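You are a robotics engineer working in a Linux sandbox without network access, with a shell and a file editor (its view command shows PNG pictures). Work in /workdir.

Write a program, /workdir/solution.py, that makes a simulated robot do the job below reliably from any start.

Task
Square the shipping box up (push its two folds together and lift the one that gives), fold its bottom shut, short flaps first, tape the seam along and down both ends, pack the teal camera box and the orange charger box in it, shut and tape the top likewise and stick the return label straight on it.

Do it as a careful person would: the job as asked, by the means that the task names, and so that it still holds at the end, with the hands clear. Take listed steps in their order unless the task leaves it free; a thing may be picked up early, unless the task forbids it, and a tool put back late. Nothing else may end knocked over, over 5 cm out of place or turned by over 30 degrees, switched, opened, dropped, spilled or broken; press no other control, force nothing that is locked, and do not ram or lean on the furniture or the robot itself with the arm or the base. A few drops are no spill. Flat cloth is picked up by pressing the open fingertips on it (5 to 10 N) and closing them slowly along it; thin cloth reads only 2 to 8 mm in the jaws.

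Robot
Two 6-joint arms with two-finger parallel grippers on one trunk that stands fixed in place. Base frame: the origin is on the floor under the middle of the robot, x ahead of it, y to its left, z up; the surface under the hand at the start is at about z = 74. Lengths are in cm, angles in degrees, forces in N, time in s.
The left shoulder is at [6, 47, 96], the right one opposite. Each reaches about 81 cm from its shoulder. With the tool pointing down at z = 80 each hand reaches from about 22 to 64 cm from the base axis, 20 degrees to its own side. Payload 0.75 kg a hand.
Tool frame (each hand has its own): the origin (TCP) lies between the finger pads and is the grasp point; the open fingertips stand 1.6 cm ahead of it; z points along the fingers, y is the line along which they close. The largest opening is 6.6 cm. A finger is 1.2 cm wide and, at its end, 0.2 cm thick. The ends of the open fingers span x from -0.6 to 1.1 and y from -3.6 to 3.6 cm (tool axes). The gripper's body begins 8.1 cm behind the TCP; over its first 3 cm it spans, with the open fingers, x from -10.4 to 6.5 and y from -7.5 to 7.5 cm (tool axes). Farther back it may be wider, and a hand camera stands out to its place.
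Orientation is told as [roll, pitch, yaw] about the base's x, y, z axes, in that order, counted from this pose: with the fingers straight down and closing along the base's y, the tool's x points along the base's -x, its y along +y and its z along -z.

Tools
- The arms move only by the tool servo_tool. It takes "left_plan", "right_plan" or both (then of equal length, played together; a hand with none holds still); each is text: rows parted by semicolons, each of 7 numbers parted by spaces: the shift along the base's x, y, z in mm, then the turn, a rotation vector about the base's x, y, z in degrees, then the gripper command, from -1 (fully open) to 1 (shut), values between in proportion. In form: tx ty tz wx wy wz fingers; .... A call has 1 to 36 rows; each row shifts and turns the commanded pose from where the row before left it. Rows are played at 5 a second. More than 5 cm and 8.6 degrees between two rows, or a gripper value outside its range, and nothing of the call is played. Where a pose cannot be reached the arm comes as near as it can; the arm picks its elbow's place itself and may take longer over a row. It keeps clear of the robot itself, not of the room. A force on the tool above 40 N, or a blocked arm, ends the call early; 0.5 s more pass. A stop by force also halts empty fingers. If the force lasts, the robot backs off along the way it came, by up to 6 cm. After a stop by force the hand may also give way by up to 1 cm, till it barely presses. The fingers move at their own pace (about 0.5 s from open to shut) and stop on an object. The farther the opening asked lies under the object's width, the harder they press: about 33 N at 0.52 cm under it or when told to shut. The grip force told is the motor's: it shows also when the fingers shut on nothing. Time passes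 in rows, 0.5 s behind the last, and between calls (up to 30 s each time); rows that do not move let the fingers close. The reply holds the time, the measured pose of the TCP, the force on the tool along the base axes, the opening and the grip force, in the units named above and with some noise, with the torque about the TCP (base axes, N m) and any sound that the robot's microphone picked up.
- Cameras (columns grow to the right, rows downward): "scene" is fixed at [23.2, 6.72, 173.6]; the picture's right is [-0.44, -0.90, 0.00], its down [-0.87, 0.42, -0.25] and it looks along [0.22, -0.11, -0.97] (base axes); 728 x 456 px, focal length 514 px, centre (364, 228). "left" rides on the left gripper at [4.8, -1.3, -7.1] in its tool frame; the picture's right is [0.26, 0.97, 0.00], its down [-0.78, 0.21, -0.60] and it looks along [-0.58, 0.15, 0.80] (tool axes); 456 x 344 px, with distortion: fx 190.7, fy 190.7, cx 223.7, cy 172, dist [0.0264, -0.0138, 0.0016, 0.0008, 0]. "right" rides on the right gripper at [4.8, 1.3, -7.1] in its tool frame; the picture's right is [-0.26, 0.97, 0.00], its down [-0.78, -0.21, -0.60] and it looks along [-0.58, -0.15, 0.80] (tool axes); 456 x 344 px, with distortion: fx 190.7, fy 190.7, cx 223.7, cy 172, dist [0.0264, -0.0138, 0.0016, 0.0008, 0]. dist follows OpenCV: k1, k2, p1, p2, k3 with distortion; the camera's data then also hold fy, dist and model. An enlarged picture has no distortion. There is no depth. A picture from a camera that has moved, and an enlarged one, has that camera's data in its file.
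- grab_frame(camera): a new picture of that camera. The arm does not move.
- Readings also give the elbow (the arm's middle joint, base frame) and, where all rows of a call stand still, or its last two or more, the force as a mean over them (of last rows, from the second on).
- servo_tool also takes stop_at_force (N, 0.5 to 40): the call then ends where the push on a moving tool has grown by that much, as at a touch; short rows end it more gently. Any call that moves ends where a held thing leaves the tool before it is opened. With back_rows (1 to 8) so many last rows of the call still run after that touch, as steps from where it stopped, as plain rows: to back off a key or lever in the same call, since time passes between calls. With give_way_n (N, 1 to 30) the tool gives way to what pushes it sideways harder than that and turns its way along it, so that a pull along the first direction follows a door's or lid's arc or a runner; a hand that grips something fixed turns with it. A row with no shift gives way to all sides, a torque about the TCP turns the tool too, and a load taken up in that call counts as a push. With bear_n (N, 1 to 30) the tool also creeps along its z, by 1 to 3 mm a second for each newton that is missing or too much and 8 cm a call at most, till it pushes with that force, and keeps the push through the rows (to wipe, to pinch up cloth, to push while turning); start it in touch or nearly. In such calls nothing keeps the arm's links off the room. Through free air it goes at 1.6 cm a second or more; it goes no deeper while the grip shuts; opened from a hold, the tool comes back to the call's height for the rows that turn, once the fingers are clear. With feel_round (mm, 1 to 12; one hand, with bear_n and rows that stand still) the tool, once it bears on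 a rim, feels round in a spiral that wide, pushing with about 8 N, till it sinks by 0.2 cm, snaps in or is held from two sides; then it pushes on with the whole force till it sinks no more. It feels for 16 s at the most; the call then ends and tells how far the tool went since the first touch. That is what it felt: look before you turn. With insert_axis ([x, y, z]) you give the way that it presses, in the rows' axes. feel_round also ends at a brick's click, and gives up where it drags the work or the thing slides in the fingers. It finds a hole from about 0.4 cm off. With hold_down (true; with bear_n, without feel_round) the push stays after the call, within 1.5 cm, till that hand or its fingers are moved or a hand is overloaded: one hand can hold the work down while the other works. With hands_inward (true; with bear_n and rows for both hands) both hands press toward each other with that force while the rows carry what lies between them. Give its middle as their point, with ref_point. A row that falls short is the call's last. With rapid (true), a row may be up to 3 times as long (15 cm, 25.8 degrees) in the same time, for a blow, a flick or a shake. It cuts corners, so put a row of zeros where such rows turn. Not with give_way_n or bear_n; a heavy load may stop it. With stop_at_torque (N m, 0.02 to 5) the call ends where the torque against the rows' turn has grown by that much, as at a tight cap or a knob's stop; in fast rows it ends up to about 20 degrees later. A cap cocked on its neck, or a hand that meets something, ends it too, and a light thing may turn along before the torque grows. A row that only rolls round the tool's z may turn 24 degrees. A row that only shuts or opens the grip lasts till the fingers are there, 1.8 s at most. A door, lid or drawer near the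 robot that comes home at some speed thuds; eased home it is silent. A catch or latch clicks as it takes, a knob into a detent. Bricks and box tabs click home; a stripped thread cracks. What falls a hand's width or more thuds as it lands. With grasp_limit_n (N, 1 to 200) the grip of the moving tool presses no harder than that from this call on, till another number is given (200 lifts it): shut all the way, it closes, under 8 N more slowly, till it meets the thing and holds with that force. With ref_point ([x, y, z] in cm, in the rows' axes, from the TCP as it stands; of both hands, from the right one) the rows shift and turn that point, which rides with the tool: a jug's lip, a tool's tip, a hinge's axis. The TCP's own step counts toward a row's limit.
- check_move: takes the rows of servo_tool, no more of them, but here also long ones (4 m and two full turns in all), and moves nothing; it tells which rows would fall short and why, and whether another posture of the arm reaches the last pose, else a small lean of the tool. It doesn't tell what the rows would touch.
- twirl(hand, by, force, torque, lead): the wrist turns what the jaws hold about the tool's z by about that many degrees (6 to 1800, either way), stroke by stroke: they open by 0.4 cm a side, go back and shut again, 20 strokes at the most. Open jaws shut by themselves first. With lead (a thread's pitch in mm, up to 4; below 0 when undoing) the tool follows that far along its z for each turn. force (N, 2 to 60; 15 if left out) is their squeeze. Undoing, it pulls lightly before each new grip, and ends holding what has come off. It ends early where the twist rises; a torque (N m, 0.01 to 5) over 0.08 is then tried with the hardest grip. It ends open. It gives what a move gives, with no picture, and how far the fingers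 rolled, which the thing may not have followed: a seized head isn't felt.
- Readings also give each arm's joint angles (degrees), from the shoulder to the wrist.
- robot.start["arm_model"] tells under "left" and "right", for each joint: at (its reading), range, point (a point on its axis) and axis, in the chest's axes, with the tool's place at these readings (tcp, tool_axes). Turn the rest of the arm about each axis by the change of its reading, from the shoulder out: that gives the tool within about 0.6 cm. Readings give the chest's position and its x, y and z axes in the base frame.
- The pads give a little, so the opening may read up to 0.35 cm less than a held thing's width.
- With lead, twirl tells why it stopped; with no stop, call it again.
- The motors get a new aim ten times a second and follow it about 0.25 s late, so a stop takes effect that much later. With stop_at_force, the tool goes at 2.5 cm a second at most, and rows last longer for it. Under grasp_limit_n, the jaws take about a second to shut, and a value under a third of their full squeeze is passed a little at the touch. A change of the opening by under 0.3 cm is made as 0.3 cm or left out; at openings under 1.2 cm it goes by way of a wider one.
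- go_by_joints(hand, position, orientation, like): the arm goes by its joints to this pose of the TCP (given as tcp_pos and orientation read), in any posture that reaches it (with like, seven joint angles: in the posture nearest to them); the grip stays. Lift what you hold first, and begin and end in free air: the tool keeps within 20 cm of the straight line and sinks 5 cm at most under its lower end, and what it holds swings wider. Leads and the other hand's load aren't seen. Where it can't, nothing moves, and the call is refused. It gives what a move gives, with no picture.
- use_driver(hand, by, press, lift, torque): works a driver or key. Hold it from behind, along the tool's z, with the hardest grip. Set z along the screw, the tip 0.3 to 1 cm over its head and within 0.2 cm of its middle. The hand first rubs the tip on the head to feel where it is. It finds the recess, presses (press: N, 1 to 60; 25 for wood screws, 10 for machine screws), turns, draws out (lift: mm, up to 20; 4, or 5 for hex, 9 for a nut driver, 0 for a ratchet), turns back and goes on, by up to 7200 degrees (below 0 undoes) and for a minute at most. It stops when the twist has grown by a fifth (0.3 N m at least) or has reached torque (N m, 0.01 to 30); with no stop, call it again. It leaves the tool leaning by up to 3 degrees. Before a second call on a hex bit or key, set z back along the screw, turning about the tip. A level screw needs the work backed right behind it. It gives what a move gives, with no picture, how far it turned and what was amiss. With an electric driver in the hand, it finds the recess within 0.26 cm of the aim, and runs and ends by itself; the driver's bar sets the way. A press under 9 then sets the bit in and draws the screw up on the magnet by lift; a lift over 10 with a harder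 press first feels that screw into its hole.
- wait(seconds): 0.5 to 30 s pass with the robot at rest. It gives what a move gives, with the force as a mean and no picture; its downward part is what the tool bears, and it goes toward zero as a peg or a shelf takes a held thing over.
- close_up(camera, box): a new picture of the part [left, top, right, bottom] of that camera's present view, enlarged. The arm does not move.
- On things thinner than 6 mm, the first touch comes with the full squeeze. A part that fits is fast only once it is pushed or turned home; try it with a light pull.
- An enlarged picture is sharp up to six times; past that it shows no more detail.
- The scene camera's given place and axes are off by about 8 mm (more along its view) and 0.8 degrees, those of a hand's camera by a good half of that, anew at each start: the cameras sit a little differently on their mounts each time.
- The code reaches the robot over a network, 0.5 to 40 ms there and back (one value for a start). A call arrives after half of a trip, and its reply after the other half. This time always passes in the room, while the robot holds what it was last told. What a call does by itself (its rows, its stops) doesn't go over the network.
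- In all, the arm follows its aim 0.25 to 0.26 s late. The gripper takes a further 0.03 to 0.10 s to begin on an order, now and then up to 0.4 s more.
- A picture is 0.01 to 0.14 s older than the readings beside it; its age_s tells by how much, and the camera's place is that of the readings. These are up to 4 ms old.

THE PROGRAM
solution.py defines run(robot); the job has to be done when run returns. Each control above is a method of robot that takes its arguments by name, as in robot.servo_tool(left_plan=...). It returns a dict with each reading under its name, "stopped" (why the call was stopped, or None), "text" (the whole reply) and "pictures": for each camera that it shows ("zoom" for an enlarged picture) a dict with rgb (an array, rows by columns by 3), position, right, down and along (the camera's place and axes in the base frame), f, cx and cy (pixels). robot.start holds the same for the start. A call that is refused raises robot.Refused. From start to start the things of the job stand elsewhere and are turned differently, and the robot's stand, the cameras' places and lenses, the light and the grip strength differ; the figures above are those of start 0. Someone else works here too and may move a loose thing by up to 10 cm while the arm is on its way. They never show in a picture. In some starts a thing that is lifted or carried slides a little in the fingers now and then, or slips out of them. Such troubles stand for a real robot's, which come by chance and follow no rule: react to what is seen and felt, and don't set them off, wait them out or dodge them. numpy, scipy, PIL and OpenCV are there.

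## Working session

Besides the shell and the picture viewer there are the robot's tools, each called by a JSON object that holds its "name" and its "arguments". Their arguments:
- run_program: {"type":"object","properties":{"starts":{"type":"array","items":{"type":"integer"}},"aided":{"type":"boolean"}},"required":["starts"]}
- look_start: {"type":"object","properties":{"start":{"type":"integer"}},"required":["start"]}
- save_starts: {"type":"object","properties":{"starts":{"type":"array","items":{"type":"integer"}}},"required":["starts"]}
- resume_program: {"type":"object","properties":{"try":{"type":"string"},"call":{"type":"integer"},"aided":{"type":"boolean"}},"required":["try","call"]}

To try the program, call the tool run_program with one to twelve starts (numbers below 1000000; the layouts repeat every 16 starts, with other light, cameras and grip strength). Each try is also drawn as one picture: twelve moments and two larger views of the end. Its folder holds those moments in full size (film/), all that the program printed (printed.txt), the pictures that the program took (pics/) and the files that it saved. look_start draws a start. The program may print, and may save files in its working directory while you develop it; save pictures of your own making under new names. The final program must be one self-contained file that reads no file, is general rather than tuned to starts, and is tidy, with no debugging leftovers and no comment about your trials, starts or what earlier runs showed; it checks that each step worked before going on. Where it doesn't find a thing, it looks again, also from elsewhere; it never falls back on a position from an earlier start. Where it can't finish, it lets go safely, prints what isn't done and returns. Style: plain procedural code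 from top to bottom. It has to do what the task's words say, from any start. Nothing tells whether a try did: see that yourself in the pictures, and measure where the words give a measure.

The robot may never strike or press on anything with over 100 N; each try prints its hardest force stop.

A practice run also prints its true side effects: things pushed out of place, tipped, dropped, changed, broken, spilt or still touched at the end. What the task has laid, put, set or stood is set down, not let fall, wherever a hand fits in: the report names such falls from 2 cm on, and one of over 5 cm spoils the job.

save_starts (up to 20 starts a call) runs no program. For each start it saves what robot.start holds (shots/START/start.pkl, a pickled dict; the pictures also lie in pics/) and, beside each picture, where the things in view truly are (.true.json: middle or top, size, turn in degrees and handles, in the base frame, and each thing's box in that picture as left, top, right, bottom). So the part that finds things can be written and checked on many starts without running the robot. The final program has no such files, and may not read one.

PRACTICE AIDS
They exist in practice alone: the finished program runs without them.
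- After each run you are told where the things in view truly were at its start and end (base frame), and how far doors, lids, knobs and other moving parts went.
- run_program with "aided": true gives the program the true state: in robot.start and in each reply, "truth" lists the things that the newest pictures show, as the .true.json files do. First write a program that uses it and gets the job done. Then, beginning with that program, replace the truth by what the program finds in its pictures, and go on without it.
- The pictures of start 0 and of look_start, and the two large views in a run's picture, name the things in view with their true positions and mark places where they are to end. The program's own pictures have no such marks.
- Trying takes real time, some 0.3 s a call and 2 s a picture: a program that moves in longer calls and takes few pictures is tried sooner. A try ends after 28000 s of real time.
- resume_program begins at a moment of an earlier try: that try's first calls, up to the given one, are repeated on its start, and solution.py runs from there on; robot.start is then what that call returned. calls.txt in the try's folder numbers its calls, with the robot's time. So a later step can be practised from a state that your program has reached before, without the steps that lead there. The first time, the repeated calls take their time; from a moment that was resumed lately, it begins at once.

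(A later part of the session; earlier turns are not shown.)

```bash
cd /workdir && ls && wc -l dev/*.py && cat dev/core.py
```

```text
build.py
crop
dev
dry.py
l
m
mont.py
pics
runs
shots
solution.py
start0
  325 dev/core.py
  119 dev/dbg.py
   17 dev/e1.py
   15 dev/e10.py
   26 dev/e11.py
   18 dev/e12.py
   35 dev/e13.py
   10 dev/e14.py
   50 dev/e15.py
   17 dev/e16.py
   11 dev/e17.py
   20 dev/e18.py
    9 dev/e19.py
   15 dev/e2.py
    6 dev/e20.py
    4 dev/e21.py
   16 dev/e22.py
    4 dev/e23.py
    4 dev/e24.py
   24 dev/e3.py
   15 dev/e4.py
   18 dev/e5.py
   17 dev/e6.py
   19 dev/e7.py
   21 dev/e8.py
   19 dev/e9.py
  187 dev/lib0.py
   15 dev/ov.py
  191 dev/steps.py
   10 dev/stub.py
    9 dev/sub.py
   73 dev/t_cal.py
   19 dev/t_cal2.py
   20 dev/t_fit.py
    8 dev/t_fk.py
   22 dev/t_lay.py
   28 dev/t_reach.py
   11 dev/t_stiff.py
   13 dev/t_top.py
   33 dev/truecam.py
 1493 total
import math

import cv2
import numpy as np
from scipy import ndimage, optimize
from scipy.spatial.transform import Rotation

HANDS = ('left', 'right')
SIDE = {'left': 1, 'right': -1}
X, Y, Z = np.eye(3)
DOWN = np.diag([-1., 1., -1.])
FREE = np.zeros(3)
OPEN, SHUT = -1., 1.
TIP = 1.6                                   # fingertips ahead of the TCP
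UPPER, FORE, WRIST, CRANK = 30.585, 30., 20., 11.23
LOWEST = np.array([-175, -104, 2, -175, -105, -175.])
HIGHEST = np.array([175, 70, 178, 175, 126, 175.])
HOME = np.array([15., -19., 102.])                   # shoulder and elbow angles of an arm held high at its side
FRICTION = np.array([.2, .48, .48, .2, .24, .2])     # degrees that a moving joint trails its aim
SAG = np.array([0, .02, .012, .02, .02, 0])          # degrees per cm of lever under gravity
GIVE = np.array([.5, .22, .21, .7, .45, .7]) / 100    # degrees that a joint yields per N cm
S = {}                                      # what the program knows at the moment


# ---------------------------------------------------------------- geometry

def sin(a):
    return np.sin(np.radians(a))


def cos(a):
    return np.cos(np.radians(a))


def unit(v):
    return np.array(v, float) / np.linalg.norm(v)


def wrap(a, period=360.):
    return (a + period / 2) % period - period / 2


def heading(a):
    return np.array([cos(a), sin(a), 0.])


def bearing(v):
    return math.degrees(math.atan2(v[1], v[0]))


def turn(axis, degrees):
    x, y, z = unit(axis)
    k = np.array([[0, -z, y], [z, 0, -x], [-y, x, 0]])
    return np.eye(3) + sin(degrees) * k + (1 - cos(degrees)) * k @ k


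def turn_between(a, b):
    return Rotation.from_matrix(b @ a.T).as_rotvec(degrees=True)


def tool(z, x=None, y=None):
    """Tool axes with the fingers along z, and the tool's x or y as near as can be to the one given."""
    z = unit(z)
    if x is None:
        x = np.cross(y, z)
    x = unit(x - z * (np.array(x) @ z))
    return np.column_stack([x, np.cross(z, x), z])


def at_tip(point, axes):
    return np.array(point, float) - TIP * axes[:, 2]


def gap(width):
    return 1 - 2 * width / 6.6


# ---------------------------------------------------------------- arms

def chain(hand, q):
    """Joint points, joint axes, TCP and tool axes at these joint angles."""
    s = SIDE[hand]
    shoulder = S['shoulder'][hand]
    m = turn(Z, -s * q[0])
    axes = [-s * Z, m[:, 1], m[:, 1]]
    elbow = shoulder + UPPER * m @ [sin(q[1] + CRANK), 0, cos(q[1] + CRANK)]
    m = m @ turn(Y, q[1] + q[2])
    axes.append(-s * m[:, 2])
    wrist = elbow + FORE * m[:, 2]
    m = m @ turn(Z, -s * q[3])
    axes.append(m[:, 1])
    m = m @ turn(Y, q[4])
    axes.append(-s * m[:, 2])
    m = m @ turn(Z, -s * q[5])
    return np.array([shoulder, shoulder, elbow, wrist, wrist, wrist]), np.array(axes), wrist + WRIST * m[:, 2], m


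def solve(hand, pos, axes, near=None):
    """Joint angles for a pose: the posture nearest to near, else both postures; None where it is out of reach."""
    s = SIDE[hand]
    d = pos - WRIST * axes[:, 2] - S['shoulder'][hand]
    reach = np.linalg.norm(d)
    if reach > UPPER + FORE - .1:
        return None
    slope = math.degrees(math.acos(d[2] / reach))
    q1 = slope - CRANK - math.degrees(math.acos((UPPER ** 2 + reach ** 2 - FORE ** 2) / (2 * UPPER * reach)))
    q2 = slope - q1 + math.degrees(math.acos((FORE ** 2 + reach ** 2 - UPPER ** 2) / (2 * FORE * reach)))
    m = (turn(Z, bearing(d)) @ turn(Y, q1 + q2)).T @ axes
    q3, q4, q5 = -s * bearing(m[:, 2]), math.degrees(math.acos(np.clip(m[2, 2], -1, 1))), -s * bearing([-m[2, 0], m[2, 1]])
    both = np.array([[-s * bearing(d), q1, q2, q3, q4, q5], [-s * bearing(d), q1, q2, wrap(q3 + 180), -q4, wrap(q5 + 180)]])
    if near is None:
        return both
    both = near + wrap(both - near)
    return both[np.abs(both - near).sum(1).argmin()]


def slack(q):
    """How many degrees the joints stay from their ends."""
    return -99. if q is None else min((q - LOWEST).min(), (HIGHEST - q).min(), q[2] - 14)


def between(a, b, part):
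    return a[0] + (b[0] - a[0]) * part, Rotation.from_rotvec(turn_between(a[1], b[1]) * part, degrees=True).as_matrix() @ a[1]


def trace(hand, poses, q):
    """The least slack of the joints on the way through these poses, beginning in posture q."""
    least = slack(q)
    for a, b in zip(poses, poses[1:]):
        count = 1 + int(max(np.linalg.norm(b[0] - a[0]) / 3, np.linalg.norm(turn_between(a[1], b[1])) / 8))
        for k in range(count):
            q, last = solve(hand, *between(a, b, (k + 1) / count), q), q
            if q is None:
                return -99.
            least = min(least, slack(q), 45 - np.abs(q - last).max())
    return least


def posture(hand, poses):
    """The posture at the first of these poses from which the arm gets through them best, and its slack."""
    both = solve(hand, *poses[0][:2])
    if both is None:
        return None, -99.
    slacks = [trace(hand, poses, q) for q in both]
    best = np.argmax([min(least, 12) - .01 * np.abs(q - S['joints'][hand]).sum() for q, least in zip(both, slacks)])
    return both[best], slacks[best]


def leaning(hand, tip, axes):
    """These tool axes, leant toward the shoulder as far as it takes to bring the fingertips to tip."""
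    about = np.cross(tip - S['shoulder'][hand], Z)
    for angle in range(0, 70, 2):
        leant = turn(about, angle) @ axes
        if posture(hand, [(at_tip(tip, leant), leant)])[1] > 3:
            return leant
    return axes


def joints(hand):
    return np.delete(np.array(S['now'][hand + '_joint angles'], float), 2) + S['offset'][hand]


def pose(hand):
    """The TCP and the tool axes, put right by what is known of the joints' zero points."""
    q = joints(hand)
    (pos, axes), true, read = reading(hand), chain(hand, q)[2:], chain(hand, q - S['offset'][hand])[2:]
    return pos + true[0] - read[0], true[1] @ read[1].T @ axes


def call(name, **arguments):
    reply = getattr(S['robot'], name)(**arguments)
    if 'left_tcp_pos' in reply:
        S['now'] = reply
    return reply


def aim_for(hand, pos, axes, push):
    """The command that brings a soft arm to this pose and makes it push there with this force."""
    last = S['joints'][hand]
    q = solve(hand, pos, axes, last)
    if q is None:
        return pos, axes
    points, joint_axes, tcp, _ = chain(hand, q)
    levers = np.cross(joint_axes, tcp - points)
    change = q - last + .3 * GIVE * (levers @ (push - S['push'][hand]))
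    S['joints'][hand], S['push'][hand] = q, push
    S['lead'][hand] = np.clip(S['lead'][hand] + 3 * change, -FRICTION, FRICTION)
    return chain(hand, q - S['offset'][hand] + S['lead'][hand] + SAG * levers[:, 2] + GIVE * (levers @ push))[2:]


def resync(hand):
    """After a stop the commanded pose is the one that is read."""
    S['aim'][hand], S['goal'][hand], S['joints'][hand] = reading(hand), pose(hand), joints(hand)
    S['lead'][hand], S['push'][hand] = np.zeros(6), FREE


def row_to(hand, pos, axes, grip, push):
    aim = aim_for(hand, pos, axes, push)
    shift, twist = aim[0] - S['aim'][hand][0], turn_between(S['aim'][hand][1], aim[1])
    part = min(1., 4.95 / max(np.linalg.norm(shift), 1e-9), 8.5 / max(np.linalg.norm(twist), 1e-9))
    S['aim'][hand] = (S['aim'][hand][0] + part * shift,
                      Rotation.from_rotvec(part * twist, degrees=True).as_matrix() @ S['aim'][hand][1])
    S['goal'][hand], S['grip'][hand] = (pos, axes), grip
    return ' '.join('%.3f' % v for v in (*(10 * part * shift), *(part * twist), grip))


def move(step=3.5, twist=7., left=None, right=None, **options):
    """Take one hand or both through lists of (TCP, axes, grip, push); what is None or left out stays as it is."""
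    ways = {hand: way for hand, way in zip(HANDS, (left, right)) if way}
    last = {hand: (*S['goal'][hand], S['grip'][hand], S['push'][hand]) for hand in ways}
    rows = []
    for i in range(max(len(way) for way in ways.values())):
        ends, count = {}, 1
        for hand, way in ways.items():
            given = (*way[min(i, len(way) - 1)], None, None, None)
            ends[hand] = [old if new is None else new for old, new in zip(last[hand], given)]
            count = max(count, np.linalg.norm(ends[hand][0] - last[hand][0]) / step,
                        np.linalg.norm(turn_between(last[hand][1], ends[hand][1])) / twist,
                        np.linalg.norm(ends[hand][3] - last[hand][3]) / 4)
        count = math.ceil(count - 1e-6)
        for k in range(1, count + 1):
            rows.append({hand: (*between(last[hand], end, k / count), end[2], last[hand][3] + (end[3] - last[hand][3]) * k / count)
                         for hand, end in ends.items()})
        last = ends
    for first in range(0, len(rows), 36):
        reply = call('servo_tool', **{hand + '_plan': ';'.join(row_to(hand, *row[hand]) for row in rows[first:first + 36])
                                      for hand in ways}, **options)
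        if reply['stopped'] or 'out of reach' in reply['text']:
            for hand in ways:
                resync(hand)
            break
    return reply


def go(hand, pos=None, axes=None, grip=None, push=None, **options):
    return move(**{hand: [(pos, axes, grip, push)]}, **options)


def shift(hand, by, **options):
    return go(hand, S['goal'][hand][0] + by, **options)


def set_grip(hand, grip, rows=3, **options):
    return move(**{hand: [(None, None, grip)] * rows}, **options)


def force(hand):
    return np.array(S['now'][hand + '_contact_force'], float)


def touch(hand, way=-Z, reach=4., step=.25):
    """Feel along this way in short steps till the hand is held up; gives the TCP there, or None."""
    behind, borne = [], []
    for _ in range(int(reach / step)):
        stopped = shift(hand, step * way)['stopped']
        behind.append((S['goal'][hand][0] - pose(hand)[0]) @ way)
        borne.append(-force(hand) @ way)
        if stopped or borne[-1] > 20 or (behind[-1] - min(behind) > .25 and borne[-1] > max(min(borne) + 4, 10)):
            go(hand, S['goal'][hand][0] - way * behind[-1])
            return S['goal'][hand][0]
    return None


def swing(hand, q):
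    """Let the robot take the arm to these joint angles, also where the wrist has to flip."""
    S['joints'][hand], S['lead'][hand] = q, np.zeros(6)
    goal = chain(hand, q)[2:]
    aim = aim_for(hand, *goal, FREE)
    reply = call('go_by_joints', hand=hand, position=aim[0].tolist(), like=np.insert(q - S['offset'][hand], 2, 0).tolist(),
                 orientation=Rotation.from_matrix(aim[1] @ DOWN).as_euler('xyz', degrees=True).tolist())
    S['aim'][hand], S['goal'][hand] = aim, goal
    if reply['stopped']:
        resync(hand)
    return reply


def begin(robot):
    start = robot.start
    S.update(robot=robot, now=start, aim={}, goal={}, joints={}, lead={}, push={}, grip=dict.fromkeys(HANDS, OPEN))
    S['shoulder'] = {hand: np.array(start['chest position']) + start['arm_model'][hand]['point'][1] for hand in HANDS}
    S['offset'] = dict.fromkeys(HANDS, np.zeros(6))
    S['scene'] = start['pictures']['scene']
    for hand in HANDS:
        resync(hand)


def glide(**targets):
    """Take the arms to these joint angles, each joint turning evenly."""
    ways = {hand: [chain(hand, S['joints'][hand] + (q - S['joints'][hand]) * k / 6)[2:] for k in range(1, 7)]
            for hand, q in targets.items() if np.abs(q - S['joints'][hand]).max() > 1}
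    if ways:
        move(**ways, step=4.5, twist=8)


def park(*hands):
    glide(**{hand: np.append(HOME, S['joints'][hand][3:]) for hand in hands})


def ready(**ways):
    """By way of the high place at their sides, bring hands to the first of these poses, in the posture that suits the rest."""
    postures = {hand: posture(hand, way)[0] for hand, way in ways.items()}
    park(*ways)
    for hand, q in postures.items():
        swing(hand, np.append(HOME, q[3:]))
    glide(**postures)


def reading(hand):
    """The TCP and the tool axes as they are read."""
    now = S['now']
    return (np.array(now[hand + '_tcp_pos'], float),
            Rotation.from_euler('xyz', now[hand + '_orientation'], degrees=True).as_matrix() @ DOWN)


def plough(hand, poses, most=12., close=.8):
    """Go through these poses against something that resists, pushing the harder the farther the hand stays behind."""
    for pos, axes in poses:
        for _ in range(4):
            points, joint_axes, tcp, _ = chain(hand, S['joints'][hand])
            levers = np.cross(joint_axes, tcp - points)
            softness = levers.T @ (np.radians(GIVE)[:, None] * levers) + .1 * np.eye(3)
            push = S['push'][hand] + np.linalg.solve(softness, S['goal'][hand][0] - pose(hand)[0])
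            go(hand, pos, axes, push=push * min(1, most / np.linalg.norm(push)), step=1.)
            if np.linalg.norm(pos - pose(hand)[0]) < close:
                break
```

```bash
cd /workdir && cat dev/steps.py dev/dbg.py dev/stub.py
```

```text
def lean(toward, degrees):
    """The way the fingers point when they lean by so much from straight down toward this level direction."""
    return toward * sin(degrees) - Z * cos(degrees)


def either_roll(hand, tips, z, **side):
    """Of the two ways to roll the tool about z, the one that suits these fingertip places better."""
    axes = tool(z, **side)
    return max((axes, axes @ np.diag([-1, -1, 1])),
               key=lambda a: min(posture(hand, [(at_tip(t, a), a) for t in tips])[1], 15) - 20 * a[2, 0])


def drag_flat(c, u, v, to, to_u):
    spin = turn(Z, wrap(bearing(to_u) - bearing(u)))
    spots = {'right': -20 * u, 'left': -u}
    ways = {}
    for hand, spot in spots.items():
        axes = either_roll(hand, [c + spot, to + spin @ spot], lean(-u, 40) if hand == 'left' else lean(u, 15), y=v)
        ways[hand] = [(at_tip(c + spot + 1.2 * Z, axes), axes), (at_tip(to + spin @ spot + 1.2 * Z, spin @ axes), spin @ axes)]
    ready(**{hand: [(way[0][0] + 12 * Z, way[0][1]), *way] for hand, way in ways.items()})
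    move(**{hand: [(way[0][0] + 4 * Z, None, OPEN), (way[0][0] + 1.2 * Z,)] for hand, way in ways.items()}, step=2)
    heights = {hand: touch(hand)[2] for hand in HANDS}
    move(**{hand: [(None, None, None, -8 * Z), (np.append(way[1][0][:2], heights[hand]), way[1][1])] for hand, way in ways.items()},
         step=1.2, twist=3)
    go('right', push=FREE)
    move(right=[(S['goal']['right'][0] + 10 * Z,)], left=[(None, None, None, -20 * Z)])


def bend_back_flap(c, u, v, tilt=50):
    edge, hinge = c - 16 * u - 13.1 * v, c - 16 * u - 5.1 * v + .9 * Z
    axes = tool(lean(v, tilt), x=-u)
    lower = axes[:, 1] * np.sign(-axes[2, 1])
    at = lambda point: at_tip(point, axes) - 3.3 * lower
    way = [(at(edge - 8 * u + 15 * Z), axes), (at(edge), axes), (at(edge + 12 * v + 6 * Z), axes)]
    ready(right=way)
    move(right=[(at(edge - 1.2 * v + 6 * Z), None, OPEN), (at(edge - 1.2 * v + 1.2 * Z),)], step=2)
    down = touch('right')
    off = Z * (down - at(edge))[2]
    move(right=[(down + .7 * Z,), (down + .2 * Z,), (down + .2 * Z + 2.3 * v,)], step=.4)
    move(right=[(down + .9 * Z + 2.3 * v,), (down + Z + 3.7 * v,)], step=.3)
    arc = lambda a: at(hinge + 6 * (Z * sin(a) - v * cos(a))) + off
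    move(right=[(arc(a),) for a in range(10, 161, 10)], step=1.1)
    call('wait', seconds=3)
    move(right=[(arc(a),) for a in (140, 120, 100, 80)] + [(arc(60) - 3 * v,)], step=2)


def crack_walls(c, u, v):
    axes = tool(lean(unit(v + .3 * u), 42), x=-u)
    pin = c - 8.3 * u - 8.3 * v
    move(right=[(None, None, SHUT), (at_tip(pin - 3 * v + 5 * Z, axes), axes), (at_tip(pin + 1.6 * Z, axes),)], step=2)
    touch('right')
    go('right', push=-20 * Z)
    go('left', push=FREE)
    shift('left', 10 * Z + 6 * u)
    hold = c - 7 * u - 5.4 * v + 6.8 * Z
    pinch = either_roll('left', [hold], lean(-u, 45), y=v)
    move(left=[(hold - 7 * pinch[:, 2], pinch, gap(5)), (hold,)], step=2); show()
    set_grip('left', SHUT, 4); show('left')
    lifted = lambda a: (hold + 16 * (u * (1 - cos(a)) + Z * sin(a)),)
    move(left=[lifted(a) for a in (5, 10, 20, 30, 45)], step=1.2)
    snap(); tr()
    go('right', push=FREE)
    move(right=[(S['goal']['right'][0] + Z,), (S['goal']['right'][0] - 4 * v + 5 * Z,)], step=2)
    move(left=[lifted(a) for a in (30, 20, 12)], step=1.5)
    set_grip('left', OPEN)
    move(left=[(S['goal']['left'][0] - 9 * S['goal']['left'][1][:, 2],)], right=[(S['goal']['right'][0] + 12 * Z - 8 * u,)])


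def push_folds(c, u, v, slide):
    fold, knee = c + 11.2 * u, c - 11 * u + .35 * Z
    stop = either_roll('left', [fold, fold - slide * u], lean(-u, 38), x=v)
    slid = lambda a: -u * slide * (1 - cos(min(a, 90)))

    def nest(a, side):
        tilt = 27 if a <= 90 else math.degrees(math.asin(.42 * sin(a)))
        axes = tool(lean(u, tilt), x=side * v)
        along = u * cos(a) - Z * sin(a)
        corner = knee + slid(a) - 16 * along - .45 * (u * sin(a) + Z * cos(a))
        tip = corner + 2.5 * (axes[:, 2] if a < 90 - tilt else along)
        tip[2] = max(tip[2], TABLE + .3)
        return at_tip(tip, axes) + 3.3 * (u * cos(tilt) + Z * sin(tilt)), axes
    side = max((1, -1), key=lambda side: posture('right', [nest(a, side) for a in range(5, 170, 20)])[1])
    start, axes = nest(6, side)
    start = start - 3 * u
    ready(right=[(start + 12 * Z, axes)] + [nest(a, side) for a in range(5, 170, 20)],
          left=[(at_tip(fold + 4 * u + 16 * Z, stop), stop), (at_tip(fold, stop), stop)])
    move(left=[(at_tip(fold + 1.5 * u + 8 * Z, stop), stop, SHUT), (at_tip(fold + 1.5 * u + 1.2 * Z, stop),)],
         right=[(start + 5 * Z, None, OPEN), (start + .5 * Z,)], step=2)
    down = touch('left') + TIP * stop[:, 2] + .2 * Z - 2.2 * u
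    stopping = lambda a: (at_tip(down + slid(a), turn(v, -max(a - 60, 0) / 4) @ stop), turn(v, -max(a - 60, 0) / 4) @ stop)
    shove = lambda a: min(a / 9, 7) * u
    for part in ((6, 12, 20, 30, 40, 50, 60), (70, 80, 90, 98, 106)):
        move(right=[(*nest(a, side), None, shove(a)) for a in part], left=[(*stopping(a), None, -shove(a)) for a in part], step=1.2); show(); snap(); tr()
    move(right=[(None, None, None, 3 * u - 8 * Z)], left=[(None, None, None, FREE)]); show()
    move(left=[(S['goal']['left'][0] + 8 * u + 5 * Z,), (S['goal']['left'][0] + 18 * u + 14 * Z,)]); snap(); tr(); mark('upright')
    move(right=[(*nest(a, side), None, 2 * u - 4 * Z) for a in (115, 127)], step=1.2); show('right'); snap(); tr()
    call('wait', seconds=25); snap(); tr()
    move(right=[(*nest(a, side), None, FREE) for a in range(120, 60, -10)], step=1.5); snap(); tr()
    shift('right', 8 * Z - 4 * u)


def roll_box(middle, u, angle, to, first, tilts, lift):
    """Hold the box between both hands by its end walls, roll it about u and set it down with its middle at to."""
    v = np.cross(u, Z)

    def holding(hand, part, out=0., up=0.):
        roll = first + angle * part
        tilt = tilts[0] + (tilts[1] - tilts[0]) * part
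        above = Z * cos(roll) + v * sin(roll)
        axes = tool(-SIDE[hand] * u * cos(tilt) - above * sin(tilt), x=-above)
        return at_tip(middle + (to - middle) * part + SIDE[hand] * u * (11.4 + out) + up * Z, axes), axes
    parts = np.linspace(0, 1, 7)
    ups = [lift * min(1, 2.5 * sin(180 * part) + .4) for part in parts]
    for hand in HANDS:
        swing(hand, *holding(hand, 0, 6, 8), [holding(hand, part, 0, up) for part, up in zip(parts, ups)])
    move(**{hand: [(*holding(hand, 0, 4), OPEN), holding(hand, 0, 1)] for hand in HANDS}, step=2)
    move(**{hand: [(*holding(hand, 0), None, -10 * SIDE[hand] * u)] for hand in HANDS}, step=.4); show(); snap(); tr()
    move(**{hand: [holding(hand, part, 0, up) for part, up in zip(parts, ups)] for hand in HANDS}, step=1.5, twist=5); show(); snap(); tr()
    move(**{hand: [holding(hand, 1)] for hand in HANDS}, step=.6); show(); snap(); tr()
    move(**{hand: [(None, None, None, FREE), holding(hand, 1, 1.5), holding(hand, 1, 7, 6)] for hand in HANDS}, step=1.5)


def stand_up(c, u, v, to, to_u):
    """Pinch the right short flap of the lying box and roll the box onto its far end."""
    spin = wrap(bearing(to_u) - bearing(u))
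    axes = tool(lean(v, 68), x=-Z)
    hold, heel = c - 10.8 * u - 10.2 * v + 11 * Z, c + 13.1 * v

    def rolled(a, up=0.):
        m = turn(Z, spin * a / 90) @ turn(u, a)
        return heel + (to - 8 * np.cross(to_u, Z) - heel) * a / 90 + up * Z + m @ (hold - heel), m @ axes
    way = [rolled(a, 1.) for a in range(0, 91, 10)]
    ready(right=[(hold - 7 * axes[:, 2] + 6 * Z - 12 * u, axes), (hold - 6 * axes[:, 2], axes), *way]); snap(); tr()
    move(right=[(hold - 6 * axes[:, 2], None, OPEN), (hold,)], step=2); snap(); tr()
    set_grip('right', SHUT, 4); show('right'); snap(); tr()
    move(right=way[:5], step=1.5, twist=4); snap(); tr()
    move(right=way[5:], step=1.5, twist=4); snap(); tr()
    move(right=[rolled(90, -.2)], step=.4); show('right'); snap(); tr()
    set_grip('right', gap(4))
    go('right', S['goal']['right'][0] + 6 * Z, tool(lean(to_u, 10), x=-X))


def fold_short_flaps(c, u, rim, deepest=155):
    """Push both short flaps in at once, so far down into the box that they spring back to about level."""
    def pushing(hand, a, off=0.):
        out = SIDE[hand] * u
        axes = tool(lean(-out, np.interp(a, (0, 90, 150), (35, 22, 0))), x=-out)
        radius = np.interp(a, (0, 40, 90), (7, 6, 5.5))
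        tip = c + 11.2 * out + (rim - .3) * Z + radius * (Z * cos(a) - out * sin(a)) + (.6 + off) * (out * cos(a) + Z * sin(a))
        return at_tip(tip, axes), axes
    angles = [*range(0, deepest, 12), deepest]
    ready(**{hand: [(pushing(hand, 0, 6)[0] + 3 * Z, pushing(hand, 0)[1])] + [pushing(hand, a) for a in angles] for hand in HANDS})
    move(**{hand: [(*pushing(hand, 0, 5), SHUT), pushing(hand, 0, 1)] for hand in HANDS}, step=1.5)
    for part in (angles[:4], angles[4:8], angles[8:]):
        move(**{hand: [pushing(hand, a) for a in part] for hand in HANDS}, step=.7); show(); snap(); tr()
    call('wait', seconds=25); snap(); tr()
    move(**{hand: [pushing(hand, a) for a in (140, 120, 100, 90)] + [pushing(hand, 90, 6), pushing(hand, 80, 12)] for hand in HANDS}, step=1.5)


def fold_long_flaps(c, u, rim, far_angle):
    """Fold the far long flap with the right hand and the near one with the left; the left ends holding both down."""
    v = np.cross(u, Z)
    left = tool(lean(unit(v - .3 * u), 50), x=-Z)

    def pushing(hand, a, off=0.):
        out = -SIDE[hand] * v
        axes = left if hand == 'left' else tool(lean(u, np.interp(a, (-40, 50), (62, 42))), x=u)
        radius = np.interp(a, (-60, 0, 40, 90), (6, 6.8, 6.4, 5.7))
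        along = -3.5 if hand == 'left' else np.interp(a, (-90, 0, 90), (-8, -7, -8.5))
        tip = c + along * u + 8.2 * out + rim * Z + radius * (Z * cos(a) - out * sin(a)) + (.5 + off) * (out * cos(a) + Z * sin(a))
        return at_tip(tip, axes), axes
    near = [pushing('left', a) for a in range(0, 91, 10)]
    far = [pushing('right', a) for a in range(int(far_angle), 85, 10)] + [pushing('right', 90)]
    pinch = tool(lean(-u, 35), x=-u)
    hold = c - u - 8.2 * v + (rim + 4.5) * Z
    under = pushing('right', far_angle, 2)
    ready(left=[(hold - 9 * pinch[:, 2], pinch), (hold, pinch), *near], right=[(under[0] - 9 * u + 7 * Z, under[1]), *far])
    move(left=[(None, None, OPEN), (hold,)], right=[(None, None, SHUT), (under[0] - 7 * u,)], step=2)
    set_grip('left', SHUT, 4)
    move(left=[(None, None, None, -8 * Z)], right=[under], step=2); show(); snap(); tr()
    plough('right', far[:-1])
    move(right=[(*far[-1], None, -15 * Z)], step=.9); show(); snap(); tr(); mark('far')
    go('left', push=FREE)
    set_grip('left', gap(4))
    move(left=[(hold - 8 * pinch[:, 2],), (pushing('left', 0, 5)[0] + 3 * Z, left, SHUT), pushing('left', 0, 1.2)], step=2); show(); snap(); tr()
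    for p in near[:-1]:
        plough('left', [p]); show('left'); print('   ', S['push']['left'])
    move(left=[(*near[-1], None, -6 * Z)], step=.7); show(); snap(); tr(); mark('near')
    hold = near[-1][0] + 4.2 * v
    move(left=[(None, None, None, FREE), (near[-1][0] + .7 * Z,), (hold + .7 * Z,), (hold,), (None, None, None, -12 * Z)], step=.7); show(); snap(); tr()
    move(right=[(None, None, None, FREE), (far[-1][0] + 2 * Z,), (far[-1][0] + 10 * Z - 8 * u,)], step=2)
# ---- development helpers
import json, pickle, os, builtins, time
np.set_printoptions(precision=2, suppress=True, linewidth=200)
D = {'n': 0, 'verbose': True}
def print(*a, **k):
    with open('log.txt', 'a') as f: builtins.print(*a, file=f, **k)
_call = call
def call(name, **kw):
    r = _call(name, **kw); D['n'] += 1; D['last'] = r
    if 'truth' in r: D['truth'] = {t['name']: t for t in r['truth']}
    if 'left_tcp_pos' in r:
        with open('data.jsonl', 'a') as f:
            f.write(json.dumps({'n': D['n'], 'name': name, 'kw': {k: v for k, v in kw.items() if 'plan' not in k}, 'aim': {h: [S['aim'][h][0].tolist(), S['aim'][h][1].tolist()] for h in HANDS},
                                'goal': {h: [np.array(S['goal'][h][0]).tolist(), S['goal'][h][1].tolist()] for h in HANDS}, 'r': {k: v for k, v in r.items() if k not in ('pictures',)}})+'\n')
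        for l in r['text'].split('\n'):
            if not l.startswith(('left_', 'right_', 'left joints', 'right joints', 'chest', 'clock', 'stops so')): print(f"[{D['n']}] >>", l[:170])
    for c, pic in r.get('pictures', {}).items():
        nm = f"p{D['n']:03d}_{'z' if c == 'zoom' else ''}{kw.get('camera', c)[0]}"
        cv2.imwrite(nm+'.png', pic['rgb'][..., ::-1])
        json.dump({**{k: (v.tolist() if hasattr(v, 'tolist') else v) for k, v in pic.items() if k != 'rgb'}, 'truth': r.get('truth'), 'now': {k: v for k, v in S['now'].items() if k.startswith(('left_', 'right_'))}}, open(nm+'.json', 'w'))
    return r
def f1(v, n=1): return ' '.join(f'{x:.{n}f}' for x in v)
def show(hands=HANDS, tag=''):
    r = S['now']
    for h in ([hands] if isinstance(hands, str) else hands):
        p, R = pose(h); c, Rc = S['goal'][h]
        print(f"[{D['n']}]{tag} {h[0].upper()} p={f1(p)} e={f1(p-c)} eR={f1(turn_between(Rc, R), 0)} F={f1(r[h+'_contact_force'], 0)} w={r[h+'_width']}")
def truth(): return D.get('truth', {})
def tr(tag=''):
    T = truth(); s = ''
    if 'shipping box' in T:
        t = T['shipping box']; s += f"c={f1(t['centre'])} yaw={t['yaw']:.0f} tilt={t['tilt']}"
    ab = {'left': 'L', 'right': 'R', 'front': 'F', 'back': 'K', 'wall': 'w', 'top': 't', 'bottom': 'b', 'flap': ''}
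    s += ' '+' '.join(sorted((''.join(ab[w] for w in n.split()[2:])[::-1]+f"={t['now']:.0f}") for n, t in T.items() if 'now' in t and abs(t['now']) >= .5))
    print(f"[{D['n']}] T{tag}", s)
def mark(tag='end'):
    pickle.dump(({k: v for k, v in S.items() if k != 'robot'}, {k: v for k, v in D.items() if k != 'last'}), open(f'state_{tag}.pkl', 'wb'))
    print('MARK', tag, D['n'], 't=', S['now']['clock'])
def init(robot):
    if RESUME:
        s, d = pickle.load(open(RESUME, 'rb')); S.update(s); D.update(d); S['robot'] = robot; S.setdefault('push', dict.fromkeys(HANDS, FREE))
        if 'truth' in robot.start: D['truth'] = {t['name']: t for t in robot.start['truth']}
    else:
        begin(robot); D['truth'] = {t['name']: t for t in robot.start.get('truth', [])}
    if START in OFFSETS and not np.any(S.get('offset', {}).get('left', 0)):
        S['offset'] = {h: np.array(o) for h, o in zip(HANDS, OFFSETS[START])}
        for h in HANDS: S['joints'][h] = S['joints'][h]+S['offset'][h]; S['goal'][h] = chain(h, S['joints'][h])[2:]
OFFSETS = {3: ([.4, .1, -.3, -1.5, -.3, .9], [1.5, .9, -.9, -5.4, .7, .9]), 2: ([.7, -.3, .8, -.3, -2.7, 4.8], [.7, 1, -.8, -2.1, -.7, -.3]), 10: ([-.7, -.8, .3, 3.8, -.8, -.7], [.1, .5, -.5, -2.2, 1.6, .3])}
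def sync():
    park(*HANDS)
def snap(cam='scene'): return call('grab_frame', camera=cam)['pictures'][cam]
def dproject(pic, P):
    d = np.array(P, float)-pic['position']
    return np.stack([d@pic['right']/(d@pic['along'])*pic['f']+pic['cx'], d@pic['down']/(d@pic['along'])*pic['f']+pic['cy']], -1)
def campic(cam):
    if cam == 'scene': return S['scene']
    p, R = pose(cam); s = 1 if cam == 'right' else -1
    return {'position': p+R@[4.8, 1.3*s, -7.1], 'right': R@[-.26*s, .97, 0], 'down': R@[-.78, -.21*s, -.6], 'along': R@[-.58, -.15*s, .8], 'f': 190.7, 'cx': 223.7, 'cy': 172}
def zoom(cam, P, rad):
    pic = campic(cam); u, v = dproject(pic, P); s = rad*pic['f']/((np.array(P)-pic['position'])@pic['along'])
    W, H = (728, 456) if cam == 'scene' else (456, 344)
    b = [max(0, u-s*W/H), max(0, v-s), min(W, u+s*W/H), min(H, v+s)]
    try: return call('close_up', camera=cam, box=[int(x) for x in b])['pictures']['zoom']
    except S['robot'].Refused as e: D['n'] += 1; print('zoom refused', e)
import re
_m = re.search(r'start(\d+)', os.getcwd()); START = int(_m.group(1)) if _m else 0; VAR = START//16
def boxframe():
    t = truth()['shipping box inside']; u = -heading(t['yaw']); v = np.cross(u, Z)
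    return np.array([*t['top'][:2], 74.])+4.5*v, u, v
def _dump(tag):
    pickle.dump(({k: v for k, v in S.items() if k not in ('robot', 'scene', 'now')} | {'now': {k: v for k, v in S['now'].items() if k not in ('pictures', 'truth')}, 'scene': {k: v for k, v in S['scene'].items() if k != 'rgb'}},
                 {k: v for k, v in D.items() if k != 'last'}), open(f'state_{tag}.pkl', 'wb'))
def _after(f):
    def g(*a, **k):
        r = f(*a, **k); _dump(D['n'])
        if ('out of reach' in r['text'] or 'passed its limit' in r['text']) and D.get('strict', True): show(); raise Abort()
        return r
    return g
move = _after(move); swing = _after(swing)
_touch = touch
def touch(h, *a, **k):
    n = D['n']; q = _touch(h, *a, **k); print('  touch', h, D['n']-n, None if q is None else f1(q, 2), f1(force(h), 0)); return q
def best(hand, tips, z, pref=0, **k):
    R = tool(z, **k); tips = np.reshape(tips, (-1, 3))
    return max((R, R@np.diag([-1, -1, 1])), key=lambda R: min(posture(hand, [(at_tip(t, R), R) for t in tips])[1], 15)-R[2, 0]*20)
def press(h, d, force, step=.3, n=14):
    for k in range(n):
        r = shift(h, d*step)
        if -np.array(r[h+'_contact_force'])@d > force or r['stopped']: break
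    show(h, ' press')
def ang(n): return truth().get('shipping box '+n, {}).get('now')
def check(h, poses):
    p, R = S['aim'][h]; rows = []
    for q, Rq in poses:
        rows.append(' '.join('%.2f' % x for x in (*(10*(q-p)), *turn_between(R, Rq), S['grip'][h]))); p, R = q, Rq
    r = _call('check_move', **{h+'_plan': ';'.join(rows)}); D['n'] += 1
    return r['text']

class Abort(Exception): pass
def run(robot):
    try: exp(robot)
    except Abort: print('ABORT')
    except Exception:
        import traceback; print(' | '.join(l.strip()[:90] for l in traceback.format_exc().split('\n') if l.strip() and '^' not in l and '~' not in l)[-420:])
def gun(tag=''):
    t = truth().get('red tape gun')
    if not t: print('no gun'); return
    p, R = pose('right'); c = np.array(t['centre']); h = np.array(t['handles'][0])
    print(f"[{D['n']}] GUN{tag} c={f1(c)} yaw={t['yaw']} tilt={t['tilt']} in tool: h={f1(R.T@(h-p))} c-h={f1(R.T@(c-h))} w={S['now']['right_width']} g={S['now']['right_grasp_force']}")
def look_pose(h, eye, target, rolls=range(0, 360, 20)):
    s = 1 if h == 'right' else -1
    C = tool([-.58, -.15*s, .8], x=[-.26*s, .97, 0]); best = None
    for r in rolls:
        d = unit(np.array(target)-eye); R = turn(d, r)@tool(d, y=Z)@C.T
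        p = eye-R@[4.8, 1.3*s, -7.1]; q, sl = posture(h, [(p, R)])
        low = min((p+R@k)[2] for k in ([-10.4, 0, -8], [6.5, 0, -8], [0, 7.5, -8], [0, -7.5, -8], [0, 3.6, 1.6], [0, -3.6, 1.6]))
        sc = min(sl, 15)+min(low-78, 0)*5-abs(wrap(r))*.03
        if best is None or sc > best[0]: best = (sc, p, R)
    return best[1:]
TABLE = 74.
def see_lying():
    snap(); tr(); t = truth()['shipping box']; u = -heading(t['yaw'])
    return np.array([*t['centre'][:2], TABLE]), u, np.cross(u, Z)
def see_wall():
    return ang('left wall')
def see_standing():
    snap(); tr(); T = truth(); t = T['shipping box']; u = -heading(t['yaw'])
    u = u*np.sign(u[1]); mid = (np.array(t['centre'])+T['shipping box back wall']['centre'])/2
    return np.array([*mid[:2], TABLE]), u, np.cross(u, Z)
```

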